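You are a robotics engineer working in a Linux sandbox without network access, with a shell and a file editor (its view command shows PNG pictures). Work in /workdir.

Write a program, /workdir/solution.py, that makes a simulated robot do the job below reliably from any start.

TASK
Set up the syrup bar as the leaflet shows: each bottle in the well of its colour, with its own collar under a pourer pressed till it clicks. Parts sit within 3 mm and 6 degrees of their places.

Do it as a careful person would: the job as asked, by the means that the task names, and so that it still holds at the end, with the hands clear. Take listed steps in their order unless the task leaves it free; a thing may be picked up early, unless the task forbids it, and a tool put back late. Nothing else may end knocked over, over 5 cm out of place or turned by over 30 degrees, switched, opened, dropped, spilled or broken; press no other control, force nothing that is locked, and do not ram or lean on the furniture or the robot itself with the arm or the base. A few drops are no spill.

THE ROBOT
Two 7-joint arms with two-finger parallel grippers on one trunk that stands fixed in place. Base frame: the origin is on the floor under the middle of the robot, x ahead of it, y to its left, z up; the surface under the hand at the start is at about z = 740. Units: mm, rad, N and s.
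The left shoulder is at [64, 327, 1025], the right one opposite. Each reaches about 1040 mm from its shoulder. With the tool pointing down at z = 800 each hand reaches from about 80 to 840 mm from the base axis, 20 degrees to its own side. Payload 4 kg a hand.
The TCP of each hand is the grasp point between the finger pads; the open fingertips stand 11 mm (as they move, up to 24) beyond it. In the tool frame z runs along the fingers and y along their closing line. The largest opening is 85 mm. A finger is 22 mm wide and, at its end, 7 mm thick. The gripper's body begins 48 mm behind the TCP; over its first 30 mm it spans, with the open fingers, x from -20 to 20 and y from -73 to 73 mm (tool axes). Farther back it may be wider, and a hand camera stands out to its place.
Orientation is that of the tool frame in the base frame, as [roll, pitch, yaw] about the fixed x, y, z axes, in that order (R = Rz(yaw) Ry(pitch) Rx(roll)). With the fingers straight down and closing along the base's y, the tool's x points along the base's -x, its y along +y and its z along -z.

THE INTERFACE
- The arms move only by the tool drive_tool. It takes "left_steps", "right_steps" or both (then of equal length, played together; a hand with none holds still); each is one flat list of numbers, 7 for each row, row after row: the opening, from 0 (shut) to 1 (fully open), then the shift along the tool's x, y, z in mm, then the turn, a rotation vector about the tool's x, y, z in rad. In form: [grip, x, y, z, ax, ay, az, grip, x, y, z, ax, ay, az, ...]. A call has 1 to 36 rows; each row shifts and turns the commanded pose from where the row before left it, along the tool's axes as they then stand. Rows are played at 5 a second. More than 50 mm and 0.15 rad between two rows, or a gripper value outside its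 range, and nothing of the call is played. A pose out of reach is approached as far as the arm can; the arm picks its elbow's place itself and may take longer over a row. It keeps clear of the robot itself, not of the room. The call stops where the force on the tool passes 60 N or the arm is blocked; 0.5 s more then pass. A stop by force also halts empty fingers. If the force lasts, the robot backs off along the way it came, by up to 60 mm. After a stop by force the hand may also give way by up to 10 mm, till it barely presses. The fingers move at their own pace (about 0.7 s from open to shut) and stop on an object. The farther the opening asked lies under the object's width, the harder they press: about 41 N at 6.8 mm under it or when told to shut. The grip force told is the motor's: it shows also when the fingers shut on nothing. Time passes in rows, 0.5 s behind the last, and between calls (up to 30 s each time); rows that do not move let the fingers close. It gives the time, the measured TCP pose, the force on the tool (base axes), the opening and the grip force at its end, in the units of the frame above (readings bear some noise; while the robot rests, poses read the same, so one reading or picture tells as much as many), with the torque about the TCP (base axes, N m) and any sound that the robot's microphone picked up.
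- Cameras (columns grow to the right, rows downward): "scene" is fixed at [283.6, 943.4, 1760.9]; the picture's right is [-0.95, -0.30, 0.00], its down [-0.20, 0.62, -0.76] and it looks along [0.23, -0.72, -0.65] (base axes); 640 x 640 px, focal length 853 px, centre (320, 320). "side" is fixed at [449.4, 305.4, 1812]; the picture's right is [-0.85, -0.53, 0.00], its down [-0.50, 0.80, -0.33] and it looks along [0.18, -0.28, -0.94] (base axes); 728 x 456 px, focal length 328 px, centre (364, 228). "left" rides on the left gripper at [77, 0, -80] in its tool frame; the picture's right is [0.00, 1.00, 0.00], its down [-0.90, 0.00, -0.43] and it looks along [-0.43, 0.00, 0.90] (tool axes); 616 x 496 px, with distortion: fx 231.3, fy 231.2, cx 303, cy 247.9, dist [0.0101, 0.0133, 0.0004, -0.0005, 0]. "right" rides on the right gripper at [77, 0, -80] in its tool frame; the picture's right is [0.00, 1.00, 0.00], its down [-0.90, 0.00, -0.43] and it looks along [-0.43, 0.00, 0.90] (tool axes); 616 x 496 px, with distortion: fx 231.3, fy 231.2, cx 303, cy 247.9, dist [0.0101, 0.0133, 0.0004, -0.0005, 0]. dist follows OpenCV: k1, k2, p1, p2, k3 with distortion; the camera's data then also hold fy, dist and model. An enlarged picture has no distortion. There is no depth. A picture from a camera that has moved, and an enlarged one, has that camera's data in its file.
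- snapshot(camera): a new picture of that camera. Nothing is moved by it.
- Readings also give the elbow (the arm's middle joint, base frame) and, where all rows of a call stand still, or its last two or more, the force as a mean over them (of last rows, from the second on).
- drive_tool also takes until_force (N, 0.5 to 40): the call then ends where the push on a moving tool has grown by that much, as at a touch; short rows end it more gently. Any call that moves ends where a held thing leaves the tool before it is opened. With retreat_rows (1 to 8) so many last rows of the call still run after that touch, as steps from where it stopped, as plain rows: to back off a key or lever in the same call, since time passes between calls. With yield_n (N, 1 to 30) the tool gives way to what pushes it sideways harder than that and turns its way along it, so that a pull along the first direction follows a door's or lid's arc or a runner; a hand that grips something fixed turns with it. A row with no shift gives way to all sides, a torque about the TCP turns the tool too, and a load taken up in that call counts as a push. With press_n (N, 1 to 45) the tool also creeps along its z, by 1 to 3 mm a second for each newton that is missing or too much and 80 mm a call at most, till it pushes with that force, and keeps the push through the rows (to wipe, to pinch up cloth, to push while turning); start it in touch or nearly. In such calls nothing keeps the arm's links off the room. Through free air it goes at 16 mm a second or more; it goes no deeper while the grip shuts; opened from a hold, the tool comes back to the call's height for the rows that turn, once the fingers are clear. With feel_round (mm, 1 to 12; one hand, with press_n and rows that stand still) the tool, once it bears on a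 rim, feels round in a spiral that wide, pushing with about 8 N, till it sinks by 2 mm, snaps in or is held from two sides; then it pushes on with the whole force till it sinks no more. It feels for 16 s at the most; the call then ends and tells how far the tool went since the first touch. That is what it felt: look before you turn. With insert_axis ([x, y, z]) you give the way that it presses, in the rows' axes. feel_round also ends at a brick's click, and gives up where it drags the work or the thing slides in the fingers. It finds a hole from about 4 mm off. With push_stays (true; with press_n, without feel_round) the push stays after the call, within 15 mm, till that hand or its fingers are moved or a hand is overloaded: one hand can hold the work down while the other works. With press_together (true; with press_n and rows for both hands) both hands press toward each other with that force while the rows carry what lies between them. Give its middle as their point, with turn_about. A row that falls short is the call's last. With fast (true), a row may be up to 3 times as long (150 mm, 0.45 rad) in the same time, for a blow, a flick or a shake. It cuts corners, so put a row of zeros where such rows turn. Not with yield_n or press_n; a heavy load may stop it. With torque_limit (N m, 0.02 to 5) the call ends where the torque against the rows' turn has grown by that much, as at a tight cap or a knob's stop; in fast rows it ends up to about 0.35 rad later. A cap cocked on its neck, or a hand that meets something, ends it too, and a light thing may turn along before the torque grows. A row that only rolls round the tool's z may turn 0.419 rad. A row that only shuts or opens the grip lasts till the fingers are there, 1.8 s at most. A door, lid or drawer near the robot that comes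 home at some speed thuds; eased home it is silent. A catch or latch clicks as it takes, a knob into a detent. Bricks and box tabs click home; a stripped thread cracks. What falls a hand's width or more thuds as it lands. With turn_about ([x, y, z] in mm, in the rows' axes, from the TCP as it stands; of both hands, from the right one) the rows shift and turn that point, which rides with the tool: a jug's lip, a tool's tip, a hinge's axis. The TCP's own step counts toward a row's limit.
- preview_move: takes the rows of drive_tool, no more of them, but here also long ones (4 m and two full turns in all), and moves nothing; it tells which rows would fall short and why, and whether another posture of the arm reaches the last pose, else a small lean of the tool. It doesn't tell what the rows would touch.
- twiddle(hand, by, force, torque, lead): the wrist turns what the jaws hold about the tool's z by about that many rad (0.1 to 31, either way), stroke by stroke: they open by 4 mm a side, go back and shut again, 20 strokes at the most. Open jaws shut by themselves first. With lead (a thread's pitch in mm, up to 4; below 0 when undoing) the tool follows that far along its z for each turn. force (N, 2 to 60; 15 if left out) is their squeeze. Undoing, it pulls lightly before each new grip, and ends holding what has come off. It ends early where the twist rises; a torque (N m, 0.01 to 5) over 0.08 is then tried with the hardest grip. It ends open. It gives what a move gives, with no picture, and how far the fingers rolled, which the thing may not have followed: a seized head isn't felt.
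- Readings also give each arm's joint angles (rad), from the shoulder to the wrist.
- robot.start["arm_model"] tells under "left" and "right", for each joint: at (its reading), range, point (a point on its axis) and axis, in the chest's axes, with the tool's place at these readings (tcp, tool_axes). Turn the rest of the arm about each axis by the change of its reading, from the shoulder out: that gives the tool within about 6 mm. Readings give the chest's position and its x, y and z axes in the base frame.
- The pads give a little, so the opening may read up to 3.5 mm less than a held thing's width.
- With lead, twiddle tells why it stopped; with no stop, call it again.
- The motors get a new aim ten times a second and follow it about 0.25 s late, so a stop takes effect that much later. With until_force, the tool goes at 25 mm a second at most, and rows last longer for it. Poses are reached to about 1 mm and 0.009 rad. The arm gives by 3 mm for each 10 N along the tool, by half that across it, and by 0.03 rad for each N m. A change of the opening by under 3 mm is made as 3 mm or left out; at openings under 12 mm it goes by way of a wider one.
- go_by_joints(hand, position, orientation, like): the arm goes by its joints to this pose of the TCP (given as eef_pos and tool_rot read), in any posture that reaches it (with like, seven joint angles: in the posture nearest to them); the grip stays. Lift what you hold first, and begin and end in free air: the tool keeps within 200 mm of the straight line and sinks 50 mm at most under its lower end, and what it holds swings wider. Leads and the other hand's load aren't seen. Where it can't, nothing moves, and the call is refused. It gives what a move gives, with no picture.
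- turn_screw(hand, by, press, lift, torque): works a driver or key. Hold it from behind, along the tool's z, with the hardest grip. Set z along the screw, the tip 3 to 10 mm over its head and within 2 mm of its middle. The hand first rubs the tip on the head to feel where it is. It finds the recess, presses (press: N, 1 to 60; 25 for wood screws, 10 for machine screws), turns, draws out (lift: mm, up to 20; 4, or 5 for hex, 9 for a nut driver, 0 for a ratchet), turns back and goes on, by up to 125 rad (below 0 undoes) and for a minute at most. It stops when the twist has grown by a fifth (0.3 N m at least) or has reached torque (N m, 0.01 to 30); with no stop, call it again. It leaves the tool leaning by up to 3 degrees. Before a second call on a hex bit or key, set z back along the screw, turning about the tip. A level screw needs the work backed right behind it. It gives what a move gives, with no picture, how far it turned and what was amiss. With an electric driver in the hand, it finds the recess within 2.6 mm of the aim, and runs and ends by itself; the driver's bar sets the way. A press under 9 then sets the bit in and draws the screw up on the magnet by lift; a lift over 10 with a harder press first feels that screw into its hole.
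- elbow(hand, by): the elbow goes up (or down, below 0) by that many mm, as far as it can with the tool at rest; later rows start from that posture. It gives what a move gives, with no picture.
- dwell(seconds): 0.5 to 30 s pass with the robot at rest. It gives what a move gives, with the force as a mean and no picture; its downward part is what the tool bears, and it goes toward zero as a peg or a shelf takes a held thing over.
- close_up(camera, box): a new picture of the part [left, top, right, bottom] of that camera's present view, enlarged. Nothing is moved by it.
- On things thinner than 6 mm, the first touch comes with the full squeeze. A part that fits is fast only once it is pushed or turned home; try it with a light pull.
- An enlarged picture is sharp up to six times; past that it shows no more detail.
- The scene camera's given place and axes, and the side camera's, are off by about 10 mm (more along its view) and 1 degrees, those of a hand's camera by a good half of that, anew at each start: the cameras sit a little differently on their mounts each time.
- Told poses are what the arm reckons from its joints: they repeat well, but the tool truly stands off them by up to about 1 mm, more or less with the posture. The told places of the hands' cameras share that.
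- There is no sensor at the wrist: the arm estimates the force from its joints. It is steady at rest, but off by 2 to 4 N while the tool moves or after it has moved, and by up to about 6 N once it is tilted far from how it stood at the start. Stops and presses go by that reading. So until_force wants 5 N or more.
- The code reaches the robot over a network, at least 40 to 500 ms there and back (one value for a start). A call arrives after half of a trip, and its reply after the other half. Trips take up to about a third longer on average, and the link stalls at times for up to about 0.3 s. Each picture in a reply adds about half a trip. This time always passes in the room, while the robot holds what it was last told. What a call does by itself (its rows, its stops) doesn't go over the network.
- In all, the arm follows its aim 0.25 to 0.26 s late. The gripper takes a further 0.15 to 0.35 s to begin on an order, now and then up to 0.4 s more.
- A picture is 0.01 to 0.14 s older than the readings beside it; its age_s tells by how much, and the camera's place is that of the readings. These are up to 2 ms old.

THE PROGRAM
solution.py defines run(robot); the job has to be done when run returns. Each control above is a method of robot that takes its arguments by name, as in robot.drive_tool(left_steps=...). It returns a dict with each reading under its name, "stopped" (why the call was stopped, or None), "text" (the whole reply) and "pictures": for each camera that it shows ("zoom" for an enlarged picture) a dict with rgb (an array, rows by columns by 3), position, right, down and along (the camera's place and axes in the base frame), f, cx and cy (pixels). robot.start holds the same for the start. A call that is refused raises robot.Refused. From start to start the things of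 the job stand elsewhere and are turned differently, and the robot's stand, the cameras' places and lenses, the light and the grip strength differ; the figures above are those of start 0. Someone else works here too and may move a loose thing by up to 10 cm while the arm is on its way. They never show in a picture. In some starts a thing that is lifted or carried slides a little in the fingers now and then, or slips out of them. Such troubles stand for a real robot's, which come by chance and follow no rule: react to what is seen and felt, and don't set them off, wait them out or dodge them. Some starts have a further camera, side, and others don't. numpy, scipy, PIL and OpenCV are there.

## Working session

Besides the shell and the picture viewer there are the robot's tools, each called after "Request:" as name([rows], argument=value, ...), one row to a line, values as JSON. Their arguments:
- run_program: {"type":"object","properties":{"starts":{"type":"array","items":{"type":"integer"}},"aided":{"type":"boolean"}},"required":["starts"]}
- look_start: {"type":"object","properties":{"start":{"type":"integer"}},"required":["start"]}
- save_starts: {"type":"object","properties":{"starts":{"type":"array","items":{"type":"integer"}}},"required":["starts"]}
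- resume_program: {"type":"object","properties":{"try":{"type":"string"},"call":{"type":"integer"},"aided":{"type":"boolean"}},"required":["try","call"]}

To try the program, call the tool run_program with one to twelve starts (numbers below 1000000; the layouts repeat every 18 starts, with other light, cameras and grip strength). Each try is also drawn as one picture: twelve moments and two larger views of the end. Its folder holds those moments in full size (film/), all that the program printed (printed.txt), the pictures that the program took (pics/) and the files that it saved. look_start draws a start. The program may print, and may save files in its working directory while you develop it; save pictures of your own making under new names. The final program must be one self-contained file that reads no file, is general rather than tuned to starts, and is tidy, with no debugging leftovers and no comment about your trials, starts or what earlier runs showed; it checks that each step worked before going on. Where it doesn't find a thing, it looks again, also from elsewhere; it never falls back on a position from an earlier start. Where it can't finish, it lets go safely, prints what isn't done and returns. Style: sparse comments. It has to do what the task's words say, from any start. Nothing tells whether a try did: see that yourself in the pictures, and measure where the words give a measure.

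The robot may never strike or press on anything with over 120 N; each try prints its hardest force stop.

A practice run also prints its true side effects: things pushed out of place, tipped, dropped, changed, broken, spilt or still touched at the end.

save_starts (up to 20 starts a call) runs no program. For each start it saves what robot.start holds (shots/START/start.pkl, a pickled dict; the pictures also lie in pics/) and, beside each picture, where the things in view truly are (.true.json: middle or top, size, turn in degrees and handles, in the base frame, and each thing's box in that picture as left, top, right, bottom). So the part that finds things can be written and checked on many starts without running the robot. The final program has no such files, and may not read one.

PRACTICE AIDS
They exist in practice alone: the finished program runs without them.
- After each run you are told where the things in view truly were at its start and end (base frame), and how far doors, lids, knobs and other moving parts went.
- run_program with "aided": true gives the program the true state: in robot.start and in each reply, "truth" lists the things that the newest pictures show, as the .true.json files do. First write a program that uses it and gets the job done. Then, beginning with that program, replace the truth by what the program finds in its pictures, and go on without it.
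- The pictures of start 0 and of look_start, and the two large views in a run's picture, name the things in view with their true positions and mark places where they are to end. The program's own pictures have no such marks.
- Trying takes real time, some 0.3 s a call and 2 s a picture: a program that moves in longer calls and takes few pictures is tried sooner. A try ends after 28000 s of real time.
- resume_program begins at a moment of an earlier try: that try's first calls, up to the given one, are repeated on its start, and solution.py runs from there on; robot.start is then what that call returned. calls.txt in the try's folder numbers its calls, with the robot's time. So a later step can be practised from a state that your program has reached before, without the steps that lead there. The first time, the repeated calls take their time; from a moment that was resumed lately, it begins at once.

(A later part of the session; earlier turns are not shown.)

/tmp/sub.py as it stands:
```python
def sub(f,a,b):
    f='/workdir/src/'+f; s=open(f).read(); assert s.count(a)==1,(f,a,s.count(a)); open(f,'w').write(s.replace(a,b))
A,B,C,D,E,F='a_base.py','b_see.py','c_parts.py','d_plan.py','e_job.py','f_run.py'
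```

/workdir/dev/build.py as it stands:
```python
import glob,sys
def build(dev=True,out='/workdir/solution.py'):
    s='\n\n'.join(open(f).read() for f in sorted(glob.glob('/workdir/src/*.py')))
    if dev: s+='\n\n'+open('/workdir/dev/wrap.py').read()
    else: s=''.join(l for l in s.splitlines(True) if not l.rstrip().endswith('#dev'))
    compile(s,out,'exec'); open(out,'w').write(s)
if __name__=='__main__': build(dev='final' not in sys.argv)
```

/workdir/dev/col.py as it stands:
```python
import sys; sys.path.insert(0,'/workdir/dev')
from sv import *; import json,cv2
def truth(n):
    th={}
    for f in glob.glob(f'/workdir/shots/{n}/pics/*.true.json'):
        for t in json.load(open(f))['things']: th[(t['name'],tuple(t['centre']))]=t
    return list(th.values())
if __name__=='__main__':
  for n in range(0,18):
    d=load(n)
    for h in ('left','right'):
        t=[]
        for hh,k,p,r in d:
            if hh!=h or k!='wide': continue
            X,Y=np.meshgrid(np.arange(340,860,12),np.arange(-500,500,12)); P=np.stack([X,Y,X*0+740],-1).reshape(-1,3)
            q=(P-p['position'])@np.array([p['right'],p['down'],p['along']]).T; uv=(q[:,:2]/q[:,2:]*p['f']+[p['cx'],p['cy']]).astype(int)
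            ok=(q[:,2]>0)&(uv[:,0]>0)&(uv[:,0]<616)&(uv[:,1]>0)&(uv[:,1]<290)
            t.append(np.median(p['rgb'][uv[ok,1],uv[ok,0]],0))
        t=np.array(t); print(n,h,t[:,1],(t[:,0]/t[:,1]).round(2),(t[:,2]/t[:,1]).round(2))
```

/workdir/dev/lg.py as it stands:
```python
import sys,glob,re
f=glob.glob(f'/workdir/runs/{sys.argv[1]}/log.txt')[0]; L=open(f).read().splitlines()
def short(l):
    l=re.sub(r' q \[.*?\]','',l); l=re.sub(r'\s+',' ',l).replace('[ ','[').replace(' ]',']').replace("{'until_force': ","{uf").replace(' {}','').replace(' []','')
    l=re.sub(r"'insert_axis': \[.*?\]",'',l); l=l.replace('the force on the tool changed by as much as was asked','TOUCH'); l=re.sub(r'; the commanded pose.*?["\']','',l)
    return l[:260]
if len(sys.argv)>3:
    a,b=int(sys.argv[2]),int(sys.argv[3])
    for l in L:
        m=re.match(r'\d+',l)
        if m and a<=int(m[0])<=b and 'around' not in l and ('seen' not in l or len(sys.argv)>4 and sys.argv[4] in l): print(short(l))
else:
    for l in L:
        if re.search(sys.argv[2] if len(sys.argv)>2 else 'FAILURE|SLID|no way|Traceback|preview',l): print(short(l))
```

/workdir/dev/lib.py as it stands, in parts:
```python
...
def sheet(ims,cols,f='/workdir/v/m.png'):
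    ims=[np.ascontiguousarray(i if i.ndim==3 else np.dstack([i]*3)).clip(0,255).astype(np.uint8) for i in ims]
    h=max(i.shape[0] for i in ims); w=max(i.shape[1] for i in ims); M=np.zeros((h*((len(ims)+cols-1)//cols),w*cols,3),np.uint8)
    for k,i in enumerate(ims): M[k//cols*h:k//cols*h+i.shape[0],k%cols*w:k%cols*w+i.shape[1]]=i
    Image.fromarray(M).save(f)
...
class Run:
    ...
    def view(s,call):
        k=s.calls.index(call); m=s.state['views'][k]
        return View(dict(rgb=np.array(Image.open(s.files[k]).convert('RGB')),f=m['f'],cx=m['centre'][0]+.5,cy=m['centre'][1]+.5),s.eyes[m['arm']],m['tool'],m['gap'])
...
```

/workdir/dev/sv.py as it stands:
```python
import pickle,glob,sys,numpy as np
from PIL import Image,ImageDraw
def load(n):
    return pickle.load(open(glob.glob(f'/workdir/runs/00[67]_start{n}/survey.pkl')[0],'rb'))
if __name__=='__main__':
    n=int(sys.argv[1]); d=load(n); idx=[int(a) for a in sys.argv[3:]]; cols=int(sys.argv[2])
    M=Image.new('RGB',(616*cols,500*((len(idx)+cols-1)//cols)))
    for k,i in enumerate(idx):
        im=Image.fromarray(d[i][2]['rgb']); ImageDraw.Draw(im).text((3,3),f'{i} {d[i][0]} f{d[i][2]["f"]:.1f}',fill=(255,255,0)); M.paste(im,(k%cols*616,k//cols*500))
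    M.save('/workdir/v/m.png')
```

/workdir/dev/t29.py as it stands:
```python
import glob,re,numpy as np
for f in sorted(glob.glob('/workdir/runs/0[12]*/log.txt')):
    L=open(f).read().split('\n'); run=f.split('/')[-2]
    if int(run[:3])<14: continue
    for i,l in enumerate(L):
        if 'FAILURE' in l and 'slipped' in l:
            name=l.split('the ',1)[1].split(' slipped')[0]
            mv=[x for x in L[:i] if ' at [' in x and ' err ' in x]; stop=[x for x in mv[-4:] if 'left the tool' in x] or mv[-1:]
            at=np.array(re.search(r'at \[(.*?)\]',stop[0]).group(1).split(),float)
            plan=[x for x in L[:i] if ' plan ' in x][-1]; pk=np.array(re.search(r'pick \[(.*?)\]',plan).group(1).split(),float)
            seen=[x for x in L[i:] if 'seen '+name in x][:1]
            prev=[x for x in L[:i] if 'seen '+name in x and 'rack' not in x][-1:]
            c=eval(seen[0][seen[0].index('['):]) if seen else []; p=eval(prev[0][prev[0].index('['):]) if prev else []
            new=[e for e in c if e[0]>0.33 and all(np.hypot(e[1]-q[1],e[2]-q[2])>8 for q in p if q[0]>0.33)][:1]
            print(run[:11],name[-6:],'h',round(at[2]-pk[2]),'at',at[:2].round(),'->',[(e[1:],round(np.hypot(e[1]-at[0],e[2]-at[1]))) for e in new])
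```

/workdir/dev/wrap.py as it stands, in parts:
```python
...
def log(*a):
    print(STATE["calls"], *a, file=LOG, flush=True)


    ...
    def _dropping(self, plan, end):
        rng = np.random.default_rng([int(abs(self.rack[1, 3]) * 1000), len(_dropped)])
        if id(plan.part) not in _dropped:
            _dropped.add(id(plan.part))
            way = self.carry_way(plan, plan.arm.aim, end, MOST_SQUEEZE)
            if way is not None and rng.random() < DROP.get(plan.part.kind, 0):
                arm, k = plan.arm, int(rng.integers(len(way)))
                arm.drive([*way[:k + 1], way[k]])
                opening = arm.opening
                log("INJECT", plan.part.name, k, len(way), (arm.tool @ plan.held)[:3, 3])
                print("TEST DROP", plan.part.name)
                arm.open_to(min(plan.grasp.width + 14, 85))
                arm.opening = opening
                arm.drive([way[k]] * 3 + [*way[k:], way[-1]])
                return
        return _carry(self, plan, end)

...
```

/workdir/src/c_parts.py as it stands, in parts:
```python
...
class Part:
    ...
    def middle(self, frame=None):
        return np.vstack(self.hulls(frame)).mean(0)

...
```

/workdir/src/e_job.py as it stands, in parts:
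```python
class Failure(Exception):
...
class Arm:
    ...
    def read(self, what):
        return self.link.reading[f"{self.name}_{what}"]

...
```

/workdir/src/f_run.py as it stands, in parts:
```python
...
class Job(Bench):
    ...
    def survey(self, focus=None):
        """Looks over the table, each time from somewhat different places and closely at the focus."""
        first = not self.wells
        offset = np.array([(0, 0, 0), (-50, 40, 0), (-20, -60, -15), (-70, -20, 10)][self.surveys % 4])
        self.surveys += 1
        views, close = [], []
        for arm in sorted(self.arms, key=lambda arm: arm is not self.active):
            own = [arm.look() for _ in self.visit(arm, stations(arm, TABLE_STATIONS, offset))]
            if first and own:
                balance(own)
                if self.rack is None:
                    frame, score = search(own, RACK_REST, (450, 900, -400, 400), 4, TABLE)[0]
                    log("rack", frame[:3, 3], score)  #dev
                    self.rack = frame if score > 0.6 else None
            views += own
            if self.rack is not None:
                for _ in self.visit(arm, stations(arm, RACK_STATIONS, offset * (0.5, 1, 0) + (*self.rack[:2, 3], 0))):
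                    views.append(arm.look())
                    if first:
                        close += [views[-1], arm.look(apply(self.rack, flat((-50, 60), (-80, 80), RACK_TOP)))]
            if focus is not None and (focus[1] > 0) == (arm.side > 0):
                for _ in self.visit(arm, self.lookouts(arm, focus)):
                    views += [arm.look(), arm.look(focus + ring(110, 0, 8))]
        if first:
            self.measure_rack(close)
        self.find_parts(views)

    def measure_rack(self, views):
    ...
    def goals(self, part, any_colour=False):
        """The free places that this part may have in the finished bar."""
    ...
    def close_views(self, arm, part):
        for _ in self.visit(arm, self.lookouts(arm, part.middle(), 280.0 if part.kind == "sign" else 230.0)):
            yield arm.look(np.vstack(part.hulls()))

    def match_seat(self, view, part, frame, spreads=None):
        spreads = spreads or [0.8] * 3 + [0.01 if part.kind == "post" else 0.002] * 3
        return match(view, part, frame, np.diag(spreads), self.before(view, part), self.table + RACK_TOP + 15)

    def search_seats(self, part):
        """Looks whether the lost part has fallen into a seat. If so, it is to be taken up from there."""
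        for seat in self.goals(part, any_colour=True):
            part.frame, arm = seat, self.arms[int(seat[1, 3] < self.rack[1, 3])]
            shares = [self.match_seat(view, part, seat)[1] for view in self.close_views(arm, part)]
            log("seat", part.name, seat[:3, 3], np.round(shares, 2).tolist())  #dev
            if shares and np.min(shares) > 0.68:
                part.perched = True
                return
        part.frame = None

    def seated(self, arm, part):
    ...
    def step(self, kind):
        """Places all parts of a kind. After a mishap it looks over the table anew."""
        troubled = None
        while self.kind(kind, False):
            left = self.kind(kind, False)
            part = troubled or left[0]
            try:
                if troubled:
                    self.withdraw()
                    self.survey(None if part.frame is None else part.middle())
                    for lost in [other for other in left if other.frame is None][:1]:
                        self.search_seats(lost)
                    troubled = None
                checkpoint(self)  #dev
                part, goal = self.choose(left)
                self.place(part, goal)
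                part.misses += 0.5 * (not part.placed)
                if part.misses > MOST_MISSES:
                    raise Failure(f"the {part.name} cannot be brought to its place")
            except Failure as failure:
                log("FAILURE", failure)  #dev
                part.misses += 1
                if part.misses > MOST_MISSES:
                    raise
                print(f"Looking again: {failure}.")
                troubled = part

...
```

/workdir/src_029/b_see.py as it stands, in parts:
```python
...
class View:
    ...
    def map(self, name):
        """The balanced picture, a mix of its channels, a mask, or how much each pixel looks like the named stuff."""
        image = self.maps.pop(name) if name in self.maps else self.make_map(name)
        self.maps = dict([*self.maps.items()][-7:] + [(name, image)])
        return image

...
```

View /workdir/v/m.png

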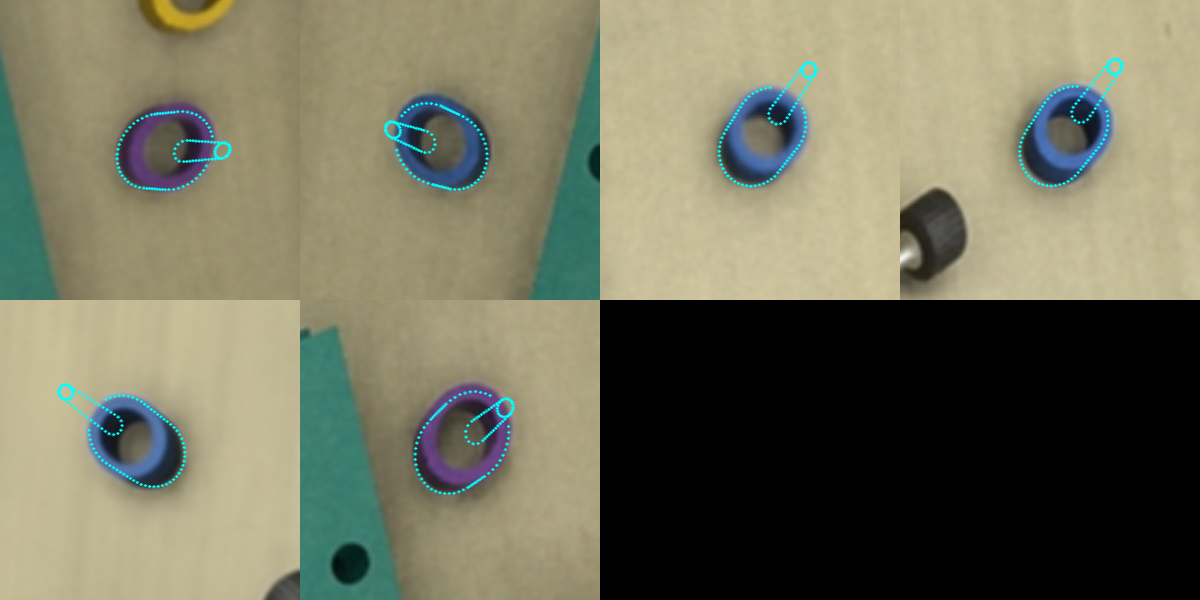

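```bash
cd /workdir/src; python3 - <<'EOF'
exec(open('/tmp/sub.py').read())
sub(F,'''        """Looks whether the lost part has fallen into a seat. If so, it is to be taken up from there."""
        for seat in self.goals(part, any_colour=True):
            part.frame, arm = seat, self.arms[int(seat[1, 3] < self.rack[1, 3])]
            shares = [self.match_seat(view, part, seat)[1] for view in self.close_views(arm, part)]
            log("seat", part.name, seat[:3, 3], np.round(shares, 2).tolist())  #dev
            if shares and np.min(shares) > 0.68:
                part.perched = True
                return
        part.frame = None
''','''        """Looks whether the lost part has fallen into a seat nearby. If so, it is to be taken up from there."""
        lost = part.frame
        for seat in self.goals(part, any_colour=True):
            if lost is None or np.linalg.norm((seat - lost)[:2, 3]) < 60:
                part.frame, arm = seat, self.arms[int(seat[1, 3] < 0)]
                shares = [self.match_seat(view, part, seat)[1] for view in self.close_views(arm, part)]
                log("seat", part.name, seat[:3, 3], np.round(shares, 2).tolist())  #dev
                if shares and np.min(shares) > 0.6:
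                    part.perched = True
                    return
        part.frame = lost
''')
sub(F,'''                    self.survey(None if part.frame is None else part.middle())
                    for lost in [other for other in left if other.frame is None][:1]:
                        self.search_seats(lost)
''','''                    if not part.perched:
                        self.search_seats(part)
                    self.survey(None if part.frame is None else part.middle())
''')
sub(F,'''        if first:
            self.measure_rack(close)
''','''        if not views:
            raise Failure("the hands cannot get to where they look from")
        if first:
            self.measure_rack(close)
''')
EOF
cd ../dev; python3 build.py; echo "029_start12 374" > resume.txt
```

```text
(no output)
```

Request:
resume_program(try="029_start12", call=374, aided=true)

```text
start 12: the program ran to its end; ended at 2046 s after 864 calls; force stops 0; side effects: sy straws on the floor; picture: runs/031_start12/film.png
truly, at the start (base frame, mm): red syrup bottle middle [633.0, 311.0, 814.0], turned -151.0 degrees; red collar middle [541.0, 269.0, 746.0], turned 131.0 degrees; yellow syrup bottle middle [593.0, 161.0, 814.0], turned 169.0 degrees; yellow collar middle [549.0, -364.0, 746.0], turned 115.0 degrees; green syrup bottle middle [749.0, 416.0, 814.0], turned -30.0 degrees; green collar middle [528.0, 106.0, 746.0], turned -97.0 degrees; purple syrup bottle middle [812.0, 17.0, 814.0], turned -11.0 degrees; purple collar middle [800.0, 125.0, 746.0], turned -122.0 degrees; blue syrup bottle middle [748.0, 260.0, 814.0], turned 131.0 degrees; blue collar middle [360.0, 19.0, 746.0], turned 86.0 degrees; white straw cup middle [531.0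, -176.0, 800.0], turned 103.0 degrees; sign post middle [631.0, -398.0, 844.0], turned -85.0 degrees; sign post middle [697.0, -393.0, 844.0], turned -85.0 degrees; pink sign middle [815.0, -193.0, 765.0], turned 78.0 degrees; black pourer middle [471.0, 18.0, 756.0], turned -139.0 degrees; black pourer middle [598.0, 58.0, 756.0], turned 67.0 degrees
truly, at the end (base frame, mm): red syrup bottle middle [680.0, 130.0, 820.0], turned -151.0 degrees; red collar middle [680.0, 130.0, 874.0], turned -159.0 degrees; yellow syrup bottle middle [680.0, 58.0, 820.0], turned 169.0 degrees; yellow collar middle [680.0, 57.0, 874.0], turned 80.0 degrees; green syrup bottle middle [680.0, -14.0, 820.0], turned -53.0 degrees; green collar middle [680.0, -14.0, 874.0], turned -97.0 degrees; purple syrup bottle middle [680.0, -86.0, 820.0], turned -23.0 degrees; purple collar middle [680.0, -87.0, 874.0], turned -134.0 degrees; blue syrup bottle middle [680.0, -157.0, 820.0], turned 131.0 degrees; blue collar middle [680.0, -158.0, 874.0], turned 64.0 degrees; white straw cup middle [550.0, -1397.0, 25.0], turned -28.0 degrees; sign post middle [631.0, -398.0, 844.0], turned -85.0 degrees; sign post middle [697.0, -393.0, 844.0], turned -85.0 degrees; pink sign middle [815.0, -193.0, 765.0], turned 78.0 degrees; black pourer middle [680.0, 58.0, 906.0], turned -25.0 degrees; black pourer middle [680.0, -14.0, 906.0], turned -102.0 degrees
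Looking again: the fingers met something over the pourer.
Looking again: the pourer is not where it was.
TEST DROP cup
Looking again: the cup slipped out.
Looking again: the cup is not in sight.
Looking again: the cup is not in sight.
Looking again: there is no way to place the cup.
Looking again: the cup is not in sight.
Looking again: the cup is not in sight.
Looking again: there is no way to place the cup.
Looking again: the cup is not in sight.
Looking again: the cup is not in sight.
Looking again: the cup is not in sight.
Stopped: the cup is not in sight.
Not done: cup, post, post, sign.
calls 1238 clock 2045.8 real 1015 surveys 15
```

```bash
cd /workdir/dev; export OMP_NUM_THREADS=1; python3 lg.py 031_start12 "INJECT|plan cup|seen cup|seat cup" | cut -c1-220 | head -30; python3 t29.py 2>/dev/null | tail -30
```

```text
552 seen cup [(0.83, 530.8, -175.9, 1), (0.28, 875.9, -156.9, 1), (0.28, 876.2, -131.8, 1)]
641 seen cup [(0.89, 530.6, -176.1, 1), (0.29, 864.7, -106.1, 1), (0.27, 873.4, -153.5, 1)]
737 plan cup right 0.75 direct pick [529.8 -177.5 828.5] [60. 10. -0.] 68.0 place [679. -231.3 834.5] [48. 10. -0.] 62.0
751 INJECT cup 2 12 [565.5 -188.4 815.7]
761 seat cup [680.1 -230.1 746.3] [0.13, 0.01]
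811 seen cup [(0.28, 860.3, -136.1, 1), (0.27, 876.2, -109.9, 1), (0.25, 884.3, -158.7, 1)]
811 seen cup on rack [(0.09, 693.1, -227.8, 1), (0.0, 635.6, -232.9, 0), (0.0, 611.6, -73.9, 0)]
821 seat cup [680.1 -230.1 746.3] [0.14, 0.01]
856 seen cup [(0.26, 879.6, -163.6, 1), (0.25, 872.8, -102.3, 1), (0.0, 845.4, -160.1, 0)]
856 seen cup on rack [(0.07, 630.3, -262.7, 0), (0.0, 737.6, -172.9, 0)]
866 seat cup [680.1 -230.1 746.3] [0.13, 0.01]
904 seen cup [(0.5, 872.2, -193.3, 0), (0.31, 874.9, -131.8, 1), (0.27, 868.5, -107.4, 1)]
952 seen cup [(0.24, 904.8, -109.2, 1), (0.21, 901.0, -151.4, 1), (0.21, 905.1, -188.9, 1)]
952 seen cup on rack
960 seat cup [680.1 -230.1 746.3] [0.14, 0.02]
998 seen cup [(0.3, 878.1, -124.5, 1), (0.26, 993.3, -197.1, 0), (0.26, 869.6, -87.5, 1)]
998 seen cup on rack [(0.1, 735.4, 5.5, 0), (0.0, 680.6, -199.9, 0), (0.0, 614.6, -73.9, 0)]
1008 seat cup [680.1 -230.1 746.3] [0.14, 0.01]
1043 seen cup [(0.49, 868.6, -193.1, 0), (0.26, 880.5, -139.4, 1), (0.26, 888.0, -98.1, 1)]
1091 seen cup [(0.24, 899.8, -176.8, 1), (0.23, 905.1, -108.4, 1), (0.2, 900.6, -140.2, 1)]
1091 seen cup on rack [(0.09, 685.2, -191.0, 0), (0.08, 742.1, 13.3, 0), (0.0, 614.6, -70.9, 0)]
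1099 seat cup [680.1 -230.1 746.3] [0.14, 0.01]
1141 seen cup [(0.33, 864.9, -86.2, 1), (0.29, 873.3, -125.4, 1), (0.26, 872.6, -154.4, 1)]
1141 seen cup on rack [(0.0, 614.6, -103.9, 0)]
1151 seat cup [680.1 -230.1 746.3] [0.14, 0.01]
1189 seen cup [(0.29, 877.8, -125.0, 1), (0.27, 881.0, -151.1, 1), (0.25, 863.9, -79.7, 1)]
1189 seen cup on rack [(0.14, 686.0, -193.5, 0), (0.13, 687.4, -2.1, 0), (0.0, 740.6, 10.1, 0)]
1199 seat cup [680.1 -230.1 746.3] [0.13, 0.01]
1234 seen cup [(0.26, 881.6, -122.2, 1), (0.24, 871.1, -164.7, 1), (0.0, 845.4, -157.1, 0)]
1234 seen cup on rack [(0.0, 641.6, -166.9, 0)]
016_start8 bottle h 42 at [599. 255.] -> []
017_start21 cup h 43 at [ 851. -466.] -> [((787.9, -280.5, 0), 197)]
020_start35 sign h 42 at [ 818. -161.] -> [((841.5, -117.2, 1), 50)]
021_start22 bottle h 43 at [502. 127.] -> []
021_start22 pourer h 150 at [574. 166.] -> [((597.9, 212.9, 1), 53)]
021_start33 bottle h 42 at [776. -23.] -> []
021_start34 pourer h 174 at [557. -38.] -> [((416.8, 246.5, 0), 317)]
021_start34 pourer h 216 at [430. 249.] -> [((348.3, 372.1, 1), 148)]
022_start24 bottle h 43 at [728. 435.] -> []
023_start38 bottle h 42 at [764. 214.] -> []
023_start41 pourer h 177 at [809. 167.] -> [((830.7, 152.6, 0), 26)]
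025_start52 pourer h 188 at [560.  40.] -> []
026_start43 bottle h 42 at [802.  81.] -> []
026_start43 pourer h 67 at [ 549. -141.] -> [((584.9, -118.2, 1), 42)]
026_start44 bottle h 42 at [717. 185.] -> []
026_start44 post h 149 at [ 615. -199.] -> []
026_start52 bottle h 42 at [467. 222.] -> []
026_start52 pourer h 42 at [482.   5.] -> [((560.6, -160.4, 0), 183)]
029_start10 bottle h 51 at [ 676. -210.] -> [((588.1, 202.3, 1), 421)]
029_start10 bottle h 50 at [676. -63.] -> [((723.7, 263.1, 1), 329)]
029_start10 pourer h 164 at [680.  -3.] -> [((556.4, -240.1, 0), 268)]
029_start10 pourer h 175 at [680.   8.] -> [((482.1, -141.1, 1), 248)]
029_start10 cup h 42 at [ 776. -224.] -> []
029_start10 cup h 50 at [ 679. -281.] -> [((781.5, -215.5, 1), 122)]
029_start10 sign h 229 at [ 736. -146.] -> [((714.4, -110.8, 1), 42)]
029_start12 collar h 169 at [680. 130.] -> [((542.9, 218.7, 1), 164)]
029_start12 pourer h 165 at [ 681. -147.] -> [((590.2, -21.3, 0), 155)]
029_start2 bottle h 50 at [678.  59.] -> [((679.7, 57.8, 1), 2)]
029_start2 bottle h 71 at [576. 187.] -> [((555.7, 259.1, 1), 75)]
029_start7 collar h 170 at [678. -84.] -> []
```

```bash
cd /workdir/dev; python3 - <<'EOF'
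s=open('wrap.py').read()
s=s.replace("arm, k = plan.arm, int(rng.integers(len(way)))","arm, k = plan.arm, len(way) - 1 - int(rng.integers(min(len(way), DROP.get('last', 999))))")
open('wrap.py','w').write(s)
EOF
echo '{"bottle":0.25,"collar":0.25,"pourer":0.3,"cup":1,"post":0.5,"sign":1,"last":2}' > inject.txt; python3 build.py
```

```text
(no output)
```

Request:
run_program(starts=[2,7,13], aided=true)

```text
start 2: the program ran to its end; ended at 1592 s after 825 calls; force stops 0; side effects: none; picture: runs/032_start2/film.png
truly, at the start (base frame, mm): red syrup bottle middle [766.0, 213.0, 814.0], turned 96.0 degrees; red collar middle [828.0, 121.0, 746.0], turned -92.0 degrees; yellow syrup bottle middle [553.0, -4.0, 814.0], turned 59.0 degrees; yellow collar middle [802.0, -68.0, 746.0], turned 177.0 degrees; green syrup bottle middle [660.0, 406.0, 814.0], turned -41.0 degrees; green collar middle [702.0, 319.0, 746.0], turned -56.0 degrees; purple syrup bottle middle [902.0, 254.0, 814.0], turned 22.0 degrees; purple collar middle [505.0, 180.0, 746.0], turned 30.0 degrees; blue syrup bottle middle [548.0, 292.0, 814.0], turned -106.0 degrees; blue collar middle [400.0, -201.0, 746.0], turned 83.0 degrees; white straw cup middle [418.0, -457.0, 800.0], turned 7.0 degrees; sign post middle [633.0, -462.0, 844.0], turned -79.0 degrees; sign post middle [698.0, -449.0, 844.0], turned -79.0 degrees; pink sign middle [782.0, -336.0, 765.0], turned 16.0 degrees; black pourer middle [487.0, -158.0, 756.0], turned 25.0 degrees; black pourer middle [402.0, -30.0, 756.0], turned -43.0 degrees
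truly, at the end (base frame, mm): red syrup bottle middle [680.0, 129.0, 820.0], turned 96.0 degrees; red collar middle [828.0, 121.0, 746.0], turned -92.0 degrees; yellow syrup bottle middle [680.0, 57.0, 820.0], turned 75.0 degrees; yellow collar middle [802.0, -68.0, 746.0], turned 177.0 degrees; green syrup bottle middle [679.0, -15.0, 820.0], turned -65.0 degrees; green collar middle [702.0, 319.0, 746.0], turned -56.0 degrees; purple syrup bottle middle [681.0, -85.0, 820.0], turned 23.0 degrees; purple collar middle [505.0, 180.0, 746.0], turned 30.0 degrees; blue syrup bottle middle [665.0, -159.0, 837.0], turned -94.0 degrees; blue collar middle [400.0, -201.0, 746.0], turned 83.0 degrees; white straw cup middle [418.0, -457.0, 800.0], turned 7.0 degrees; sign post middle [633.0, -462.0, 844.0], turned -79.0 degrees; sign post middle [698.0, -449.0, 844.0], turned -79.0 degrees; pink sign middle [782.0, -336.0, 765.0], turned 16.0 degrees; black pourer middle [487.0, -158.0, 756.0], turned 25.0 degrees; black pourer middle [402.0, -30.0, 756.0], turned -43.0 degrees
TEST DROP yellow bottle
Looking again: the yellow bottle slipped out.
TEST DROP purple bottle
Looking again: the purple bottle slipped out.
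TEST DROP blue bottle
Looking again: the blue bottle slipped out.
Looking again: the blue bottle is not in sight.
Looking again: the blue bottle is not in sight.
Looking again: the blue bottle is not in sight.
Looking again: the blue bottle is not in sight.
Looking again: the blue bottle is not in sight.
Looking again: the blue bottle is not in sight.
Looking again: the blue bottle is not in sight.
Looking again: the blue bottle is not in sight.
Looking again: the blue bottle is not in sight.
Stopped: the blue bottle is not in sight.
Not done: blue bottle, red collar, yellow collar, green collar, purple collar, blue collar, pourer, pourer, pourer, pourer, pourer, cup, post, post, sign.
calls 825 clock 1592.2 real 1341 surveys 13

start 7: the program ran to its end; ended at 1396 s after 932 calls; force stops 0; side effects: none; picture: runs/032_start7/film.png
truly, at the start (base frame, mm): red syrup bottle middle [458.0, 11.0, 814.0], turned 3.0 degrees; red collar middle [700.0, 290.0, 746.0], turned -112.0 degrees; yellow syrup bottle middle [806.0, 79.0, 814.0], turned 94.0 degrees; yellow collar middle [377.0, -177.0, 746.0], turned 125.0 degrees; green syrup bottle middle [533.0, 382.0, 814.0], turned 38.0 degrees; green collar middle [787.0, 343.0, 746.0], turned -120.0 degrees; purple syrup bottle middle [693.0, 427.0, 814.0], turned -3.0 degrees; purple collar middle [763.0, 254.0, 746.0], turned 31.0 degrees; blue syrup bottle middle [561.0, 186.0, 814.0], turned 23.0 degrees; blue collar middle [536.0, -274.0, 746.0], turned 108.0 degrees; white straw cup middle [820.0, -258.0, 800.0], turned -50.0 degrees; sign post middle [651.0, -428.0, 844.0], turned -92.0 degrees; sign post middle [717.0, -430.0, 844.0], turned -92.0 degrees; pink sign middle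 [585.0, -521.0, 765.0], turned -8.0 degrees; black pourer middle [800.0, 164.0, 756.0], turned -47.0 degrees; black pourer middle [446.0, -194.0, 756.0], turned -85.0 degrees
truly, at the end (base frame, mm): red syrup bottle middle [680.0, 130.0, 820.0], turned 15.0 degrees; red collar middle [680.0, 130.0, 874.0], turned -118.0 degrees; yellow syrup bottle middle [681.0, 58.0, 820.0], turned 99.0 degrees; yellow collar middle [681.0, 58.0, 874.0], turned 113.0 degrees; green syrup bottle middle [680.0, -14.0, 820.0], turned 15.0 degrees; green collar middle [680.0, -14.0, 874.0], turned -143.0 degrees; purple syrup bottle middle [680.0, -87.0, 820.0], turned -38.0 degrees; purple collar middle [680.0, -87.0, 874.0], turned 32.0 degrees; blue syrup bottle middle [680.0, -158.0, 820.0], turned -2.0 degrees; blue collar middle [680.0, -158.0, 874.0], turned 108.0 degrees; white straw cup middle [680.0, -230.0, 806.0], turned -25.0 degrees; sign post middle [736.0, 94.0, 850.0], turned -92.0 degrees; sign post middle [736.0, -195.0, 850.0], turned -80.0 degrees; pink sign middle [736.0, -50.0, 961.0], turned -90.0 degrees; black pourer middle [680.0, -14.0, 906.0], turned 158.0 degrees; black pourer middle [681.0, 58.0, 906.0], turned 167.0 degrees
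TEST DROP yellow bottle
Looking again: the yellow bottle slipped out.
TEST DROP red collar
Looking again: the red collar slipped out.
Looking again: the fingers missed the yellow collar.
TEST DROP pourer
Looking again: the pourer slipped out.
TEST DROP pourer
Looking again: the pourer slipped out.
TEST DROP cup
Looking again: the cup slipped out.
TEST DROP sign
The syrup bar is set up.
calls 932 clock 1396.2 real 1248 surveys 7

start 13: the program ran to its end; ended at 3306 s after 1730 calls; force stops 0; side effects: sy pourer4 on the floor; picture: runs/032_start13/film.png
truly, at the start (base frame, mm): red syrup bottle middle [702.0, 270.0, 814.0], turned 32.0 degrees; red collar middle [466.0, -117.0, 746.0], turned -79.0 degrees; yellow syrup bottle middle [628.0, 384.0, 814.0], turned -122.0 degrees; yellow collar middle [556.0, 92.0, 746.0], turned -87.0 degrees; green syrup bottle middle [835.0, 383.0, 814.0], turned 40.0 degrees; green collar middle [830.0, 231.0, 746.0], turned -22.0 degrees; purple syrup bottle middle [815.0, 140.0, 814.0], turned 7.0 degrees; purple collar middle [615.0, 220.0, 746.0], turned 84.0 degrees; blue syrup bottle middle [477.0, -25.0, 814.0], turned 101.0 degrees; blue collar middle [593.0, -14.0, 746.0], turned 99.0 degrees; white straw cup middle [467.0, -191.0, 800.0], turned 1.0 degrees; sign post middle [626.0, -451.0, 844.0], turned -113.0 degrees; sign post middle [687.0, -477.0, 844.0], turned -113.0 degrees; pink sign middle [798.0, -310.0, 765.0], turned 73.0 degrees; black pourer middle [525.0, 155.0, 756.0], turned 138.0 degrees; black pourer middle [456.0, 179.0, 756.0], turned -21.0 degrees
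truly, at the end (base frame, mm): red syrup bottle middle [679.0, 130.0, 820.0], turned 63.0 degrees; red collar middle [680.0, 129.0, 874.0], turned -39.0 degrees; yellow syrup bottle middle [679.0, 57.0, 820.0], turned -146.0 degrees; yellow collar middle [679.0, 57.0, 874.0], turned -39.0 degrees; green syrup bottle middle [680.0, -15.0, 820.0], turned 9.0 degrees; green collar middle [680.0, -15.0, 874.0], turned -35.0 degrees; purple syrup bottle middle [680.0, -86.0, 820.0], turned -18.0 degrees; purple collar middle [680.0, -86.0, 874.0], turned 126.0 degrees; blue syrup bottle middle [680.0, -157.0, 820.0], turned 81.0 degrees; blue collar middle [681.0, -158.0, 874.0], turned 72.0 degrees; white straw cup middle [467.0, -191.0, 800.0], turned 1.0 degrees; sign post middle [626.0, -451.0, 844.0], turned -113.0 degrees; sign post middle [687.0, -477.0, 844.0], turned -113.0 degrees; pink sign middle [798.0, -310.0, 765.0], turned 73.0 degrees; black pourer middle [680.0, -86.0, 906.0], turned 6.0 degrees; black pourer middle [680.0, -157.0, 906.0], turned -168.0 degrees
TEST DROP blue bottle
Looking again: the blue bottle slipped out.
TEST DROP green bottle
Looking again: the green bottle slipped out.
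TEST DROP blue collar
Looking again: the blue collar slipped out.
TEST DROP pourer
Looking again: the pourer slipped out.
Looking again: the pourer does not go in.
Looking again: the pourer does not go in.
Looking again: the pourer is not in its place.
TEST DROP pourer
Looking again: the pourer slipped out.
Looking again: the pourer is not where it was.
Looking again: the pourer is not in its place.
Looking again: the pourer is not in sight.
Looking again: the pourer is not in sight.
Looking again: the pourer is not in sight.
Looking again: the pourer is not in sight.
Looking again: the pourer is not in sight.
Looking again: the pourer is not in sight.
Looking again: the pourer is not in sight.
Looking again: the pourer is not in sight.
Stopped: the pourer is not in sight.
Not done: pourer, pourer, cup, post, post, sign.
calls 1730 clock 3305.8 real 3504 surveys 19
```

```bash
cd /workdir/dev; export OMP_NUM_THREADS=1; python3 lg.py 032_start2 "INJECT|seat |FAILURE|seen blue bottle" | cut -c1-170 | head -24; echo; python3 lg.py 032_start13 "INJECT|seat |FAILURE|plan pourer|confirm pourer|inspect pourer" | cut -c1-190 | head -70; python3 lg.py 032_start7 "INJECT|seat |FAILURE" | cut -c1-170
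```

```text
46 seen blue bottle [(0.69, 547.6, 291.8, 1), (0.25, 543.2, 269.0, 0), (0.2, 571.9, 379.0, 0)]
60 INJECT yellow bottle 7 9 [680. 57.8 806.9]
62 FAILURE the yellow bottle slipped out
70 seat yellow bottle [680. 57.8 745.9] [0.86, 0.83]
116 seen blue bottle [(0.67, 547.5, 292.3, 1), (0.18, 552.2, 266.5, 1), (0.15, 583.8, 373.6, 0)]
170 INJECT purple bottle 20 21 [680.2 -86.7 789.7]
172 FAILURE the purple bottle slipped out
182 seat purple bottle [680.1 -86.2 745.9] [0.86, 0.89]
225 seen blue bottle [(0.67, 547.9, 292.1, 1), (0.19, 587.8, 376.6, 0), (0.14, 538.3, 169.5, 0)]
237 INJECT blue bottle 17 19 [680.3 -157.8 801.5]
239 FAILURE the blue bottle slipped out
249 seat blue bottle [680.1 -158.2 745.9] [0.27, 0.16]
295 seen blue bottle
295 seen blue bottle on rack [(0.24, 659.9, -155.9, 1), (0.15, 654.1, -126.0, 1), (0.14, 722.2, -215.3, 0)]
337 FAILURE the blue bottle is not in sight
347 seat blue bottle [680.1 -158.2 745.9] [0.28, 0.15]
353 seat blue bottle [680.1 -230.2 745.9] [0.18, 0.03]
395 seen blue bottle
395 seen blue bottle on rack [(0.22, 655.3, -155.7, 1), (0.12, 642.7, -236.5, 0), (0.11, 666.4, -249.7, 0)]
395 FAILURE the blue bottle is not in sight
405 seat blue bottle [680.1 -158.2 745.9] [0.25, 0.15]
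411 seat blue bottle [680.1 -230.2 745.9] [0.19, 0.03]
449 seen blue bottle
449 seen blue bottle on rack [(0.29, 660.9, -157.1, 1), (0.14, 643.3, -51.1, 0), (0.11, 707.5, -216.0, 0)]

58 INJECT blue bottle 10 11 [680.1 -158.6 790.4]
60 FAILURE the blue bottle slipped out
68 seat blue bottle [679.7 -158.4 746.4] [0.84, 0.91]
187 INJECT green bottle 17 18 [680.7 -14.8 790.1]
189 FAILURE the green bottle slipped out
199 seat green bottle [679.7 -14.4 746.4] [0.86, 0.87]
381 INJECT blue collar 11 12 [679.6 -159.1 909.2]
383 FAILURE the blue collar slipped out
393 seat blue collar [679.7 -158.4 868.4] [0.92, 0.91]
460 plan pourer left 0.46 direct pick [519.8 -114. 766.4] [-48. 10. -0.] 49.5 place [678.4 -13.5 909.4] [-36. 10. -0.] 43.5
466 inspect pourer [0.1 -0.2 0.] 0.0 0.84 colour 1 at [521. -115.4 740.4]
481 confirm pourer [-0.4 -0.7 -0.4] 0.0 0.9
491 plan pourer left 1.03 direct pick [455.1 178.9 767.5] [-20. -35. -0.] 49.5 place [668.7 -160.7 906.1] [12. 55. -0.] 43.5
497 inspect pourer [0.2 1. 0.] 1.4 0.86 colour 1 at [434. 187.6 756.4]
512 confirm pourer [-0.1 -0. -0.] 0.0 0.95
525 plan pourer right 1.38 direct pick [524.3 154.3 766.4] [139. -45. -0.] 49.5 place [678.7 119.6 907.9] [84. 45. -0.] 43.5
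531 inspect pourer [-1. 0.7 0.] 1.1 0.82 colour 1 at [541.9 138.9 756.4]
537 INJECT pourer 26 27 [679.8 129.8 909.1]
539 FAILURE the pourer slipped out
549 seat pourer [679.8 129.6 883.4] [0.54, 0.33]
595 plan pourer right 1.44 direct pick [668.9 -362.4 767.1] [-29. -12. -0.] 49.5 place [669.9 134. 899.4] [-24. 78. -0.] 43.5
601 inspect pourer [0.8 0.4 0.] 2.9 0.77 colour 1 at [655.8 -354.2 756.4]
692 FAILURE the pourer does not go in
740 plan pourer right 1.74 direct pick [670.1 -361.7 767.1] [-30. -12. -0.] 49.5 place [669.9 134. 899.4] [-24. 78. -0.] 43.5
748 inspect pourer [0.5 0.3 0.] 2.3 0.81 colour 1 at [656.7 -353.2 756.4]
839 FAILURE the pourer does not go in
884 plan pourer right 1.92 direct pick [610.7 -313.8 767.1] [-86. 12. 0.] 49.5 place [669.9 134. 899.4] [156. -78. -0.] 43.5
892 inspect pourer [-0.2 0.1 0.] 0.3 0.84 colour 1 at [611.8 -329.7 756.4]
960 confirm pourer [0.7 0.8 -0.9] 0.0 0.37
963 confirm pourer [0.2 -0.3 -0.2] 0.0 0.3
966 confirm pourer [0.5 0.3 0.] 0.0 0.17
966 FAILURE the pourer is not in its place
1014 plan pourer right 3.77 direct pick [670.3 -360.9 772.1] [-28. -12. -0.] 49.5 place [664.3 60.9 899.4] [-12. 78. -0.] 43.5
1022 inspect pourer [1.2 0.1 0.] 4.3 0.77 colour 1 at [657.3 -353.3 756.4]
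1028 INJECT pourer 23 24 [680.6 57.9 908.8]
1030 FAILURE the pourer slipped out
1040 seat pourer [679.7 57.6 883.4] [0.46, 0.13]
1086 plan pourer right 0.61 direct pick [674.2 121.4 916.5] [36. 24. 2.] 49.5 place [676.8 55.5 910.2] [36. 20. -0.] 43.5
1092 inspect pourer [3.1 4.7 0.] 0.0 0.42 colour 1 at [681.2 129.8 890.]
1092 FAILURE the pourer is not where it was
1102 seat pourer [679.8 129.6 883.4] [0.33, 0.32]
1148 plan pourer right 0.72 direct pick [634.5 275.1 767.3] [48. 28. -0.] 49.5 place [675.2 54.3 910.3] [36. 28. -0.] 43.5
1154 inspect pourer [4.5 -9.5 21.2] 146.4 0.89 colour 1 at [642.8 269.8 761.6]
1154 plan pourer left 2.09 direct pick [634.2 286.7 765.3] [-63. 35. 0.] 49.5 place [676.4 139.8 899.4] [108. -78. -0.] 43.5
1162 inspect pourer [0.4 0.2 0.] 0.1 0.9 colour 1 at [643.1 269.9 761.6]
1191 confirm pourer [-0.2 -0.1 -1.] 0.0 0.27
1194 confirm pourer [1.2 -2.1 -0.4] 0.0 0.32
1197 confirm pourer [1.4 2.1 -1.1] 0.0 0.39
1197 FAILURE the pourer is not in its place
1205 seat pourer [679.8 129.6 883.4] [0.32, 0.37]
1248 plan pourer right 0.44 direct pick [536.8 95.5 766.4] [36. 10. -0.] 49.5 place [678.2 -87.1 909.4] [24. 10. -0.] 43.5
1254 inspect pourer [-0.5 0.5 0.] 0.0 0.86 colour 1 at [537.6 96.9 740.4]
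1269 confirm pourer [-1. 0.1 -0.2] 0.0 0.9
1280 FAILURE the pourer is not in sight
1290 seat pourer [679.8 129.6 883.4] [0.3, 0.39]
1296 seat pourer [679.7 57.6 883.4] [0.48, 0.17]
1334 FAILURE the pourer is not in sight
1344 seat pourer [679.8 129.6 883.4] [0.3, 0.38]
1350 seat pourer [679.7 57.6 883.4] [0.46, 0.14]
1388 FAILURE the pourer is not in sight
1398 seat pourer [679.8 129.6 883.4] [0.33, 0.25]
1404 seat pourer [679.7 57.6 883.4] [0.49, 0.14]
1442 FAILURE the pourer is not in sight
1452 seat pourer [679.8 129.6 883.4] [0.33, 0.29]
1458 seat pourer [679.7 57.6 883.4] [0.48, 0.15]
1497 FAILURE the pourer is not in sight
1507 seat pourer [679.8 129.6 883.4] [0.34, 0.38]
1513 seat pourer [679.7 57.6 883.4] [0.52, 0.15]
1555 FAILURE the pourer is not in sight
1565 seat pourer [679.8 129.6 883.4] [0.32, 0.27]
141 INJECT yellow bottle 9 11 [680.3 57.8 805.3]
143 FAILURE the yellow bottle slipped out
151 seat yellow bottle [680.1 57.8 745.9] [0.86, 0.81]
251 INJECT red collar 6 8 [679.6 129.3 915.3]
253 FAILURE the red collar slipped out
261 seat red collar [680.1 129.8 867.9] [0.92, 0.88]
338 FAILURE the fingers missed the yellow collar
460 INJECT pourer 28 30 [681.1 129.7 919.5]
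462 FAILURE the pourer slipped out
471 seat pourer [680.1 129.8 882.9] [0.89, 0.86]
624 INJECT pourer 30 32 [439.8 -60.3 784.9]
626 FAILURE the pourer slipped out
770 INJECT cup 11 12 [680.1 -229.7 790.3]
772 FAILURE the cup slipped out
780 seat cup [680. -230.2 745.9] [0.98, 0.95]
898 INJECT sign 17 18 [419.6 -60.2 755.6]
```

```bash
cd /workdir/dev; export OMP_NUM_THREADS=1; cat > t42.py <<'EOF'
from lib import *
ims=[]
for name,cs in (('032_start2',(240,250)),('032_start13',(540,550)),('032_start13',(1031,1041))):
    r=Run(name)
    for c in r.calls:
        if cs[0]<=c<=cs[1]:
            v=r.view(c); im=(v.map('rgb')*170).clip(0,255).astype(np.uint8); cv2.putText(im,f'{name[4:]} {c}',(10,30),0,1,(255,255,255),2); ims.append(cv2.resize(im,None,fx=.7,fy=.7))
sheet(ims,3)
EOF
python3 t42.py; python3 lg.py 032_start7 326 340; python3 lg.py 032_start13 892 962 | grep -E "remaining|in hand|heard" | cut -c1-200
```

```text
326 left 2 at [678.9 -14.1 953.3] [-24. 10.1 0.] err [0.1 -0.3 -0.] F [0.4, -0.7, -1.5] gap 85.2
327 confirm green collar [-0.7 0.1 0.3] 0.0 0.89
327 == checkpoint 486.6
327 plan yellow collar left 1.43 direct pick [376.6 -175.4 765.3] [-48. 10. -0.] 54.0 place [678.8 58.3 893.3] [-24. 10. -0.] 48.0
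329 left 12 at [377.1 -175.6 920.3] [-47.9 10.2 0.1] err [0.5 -0.2 0.4] F [0.7, 0.7, -0.5] gap 85.2
332 left 5 at [376.4 -175.1 825.2] [-47.9 10.1 0.1] err [-0.2 0.3 -0.1] F [0.5, -0.5, -1.2] gap 85.2
333 inspect yellow collar [-0.6 -0.2 0.] 0.0 0.92 colour 1 at [377. -176.6 739.9]
334 left 2 at [376.4 -174.9 825.2] [-47.9 10.1 0.1] err [-0.2 0.4 -0.1] F [0.5, -0.5, -1.1] gap 54.4
335 left 3 at [376.2 -175.5 800.2] [-47.9 10.1 0.1] err [0.1 0.1 -0.1] F [-0.3, -0.1, 0.0] gap 54.4
336 left 7 {uf8} at [375.9 -175.8 765.6] [-47.9 9.7 -0.1] err [-0.2 -0.2 0.3] F [1.0, 0.5, -0.2] gap 54.4
337 left 2 at [375.8 -175.8 765.8] [-47.9 9.7 -0.1] err [-0.2 -0.2 0.4] F [1.0, 0.4, -0.6] gap 0.0
338 left 2 at [375.9 -175.7 766.1] [-47.9 9.7 -0.2] err [-0.1 -0. 0.6] F [1.0, 0.3, -0.9] gap 54.4
338 FAILURE the fingers missed the yellow collar
339 left 5 at [376. -175.3 846.6] [-47.9 9.7 -0.2] err [0.1 0.4 0.5] F [0.6, -0.6, -2.0] gap 54.4
340 left 2 at [376. -175.4 846.6] [-47.9 9.7 -0.2] err [0.1 0.2 0.4] F [0.6, -0.7, -1.9] gap 85.2
900 in hand [0.1 0. 0.5] 0.1 0.93 loose [-0.9 0. 2.] 0.2 0.97 
904 remaining 46.0 42.7
906 in hand [-0.2 0.1 0.3] 0.0 0.94 loose [-0.8 0.1 1.2] 0.1 0.96 
909 remaining 42.6 41.9
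911 in hand [-0.1 -0. 0.2] 0.0 0.95 loose [-0.6 -0. 0.9] 0.1 0.97 
914 remaining 42.1 41.6
916 in hand [-0.1 0. 0.2] 0.1 0.95 loose [-0.6 0. 0.9] 0.2 0.97 
919 remaining 42.1 41.7
921 in hand [-0.1 0. 0.1] 0.0 0.96 loose [-0.5 0. 0.7] 0.2 0.97 
924 remaining 41.5 41.0
926 in hand [-0.1 -0. 0.2] 0.1 0.95 loose [-0.6 -0. 1.1] 0.2 0.96 
929 remaining 40.9 40.5
931 in hand [-0.1 -0. 0.1] 0.0 0.96 loose [-0.3 -0. 0.4] 0.1 0.97 
934 remaining 40.6 40.0
936 in hand [-0.1 0. 0.1] 0.0 0.95 loose [-0.3 0. 0.3] 0.2 0.96 
939 remaining 40.1 39.5
941 in hand [-0. 0. 0.1] 0.0 0.96 loose [-0.2 0. 0.2] 0.2 0.96 
944 remaining 39.7 39.1
946 in hand [-0. 0. 0.] 0.0 0.96 loose [-0. 0. 0.] 0.1 0.96 
949 remaining 39.2 38.8
951 in hand [-0. 0. -0.] 0.0 0.97 loose [-0.1 0. 0.1] 0.2 0.98 
955 remaining 38.7 10.4
```

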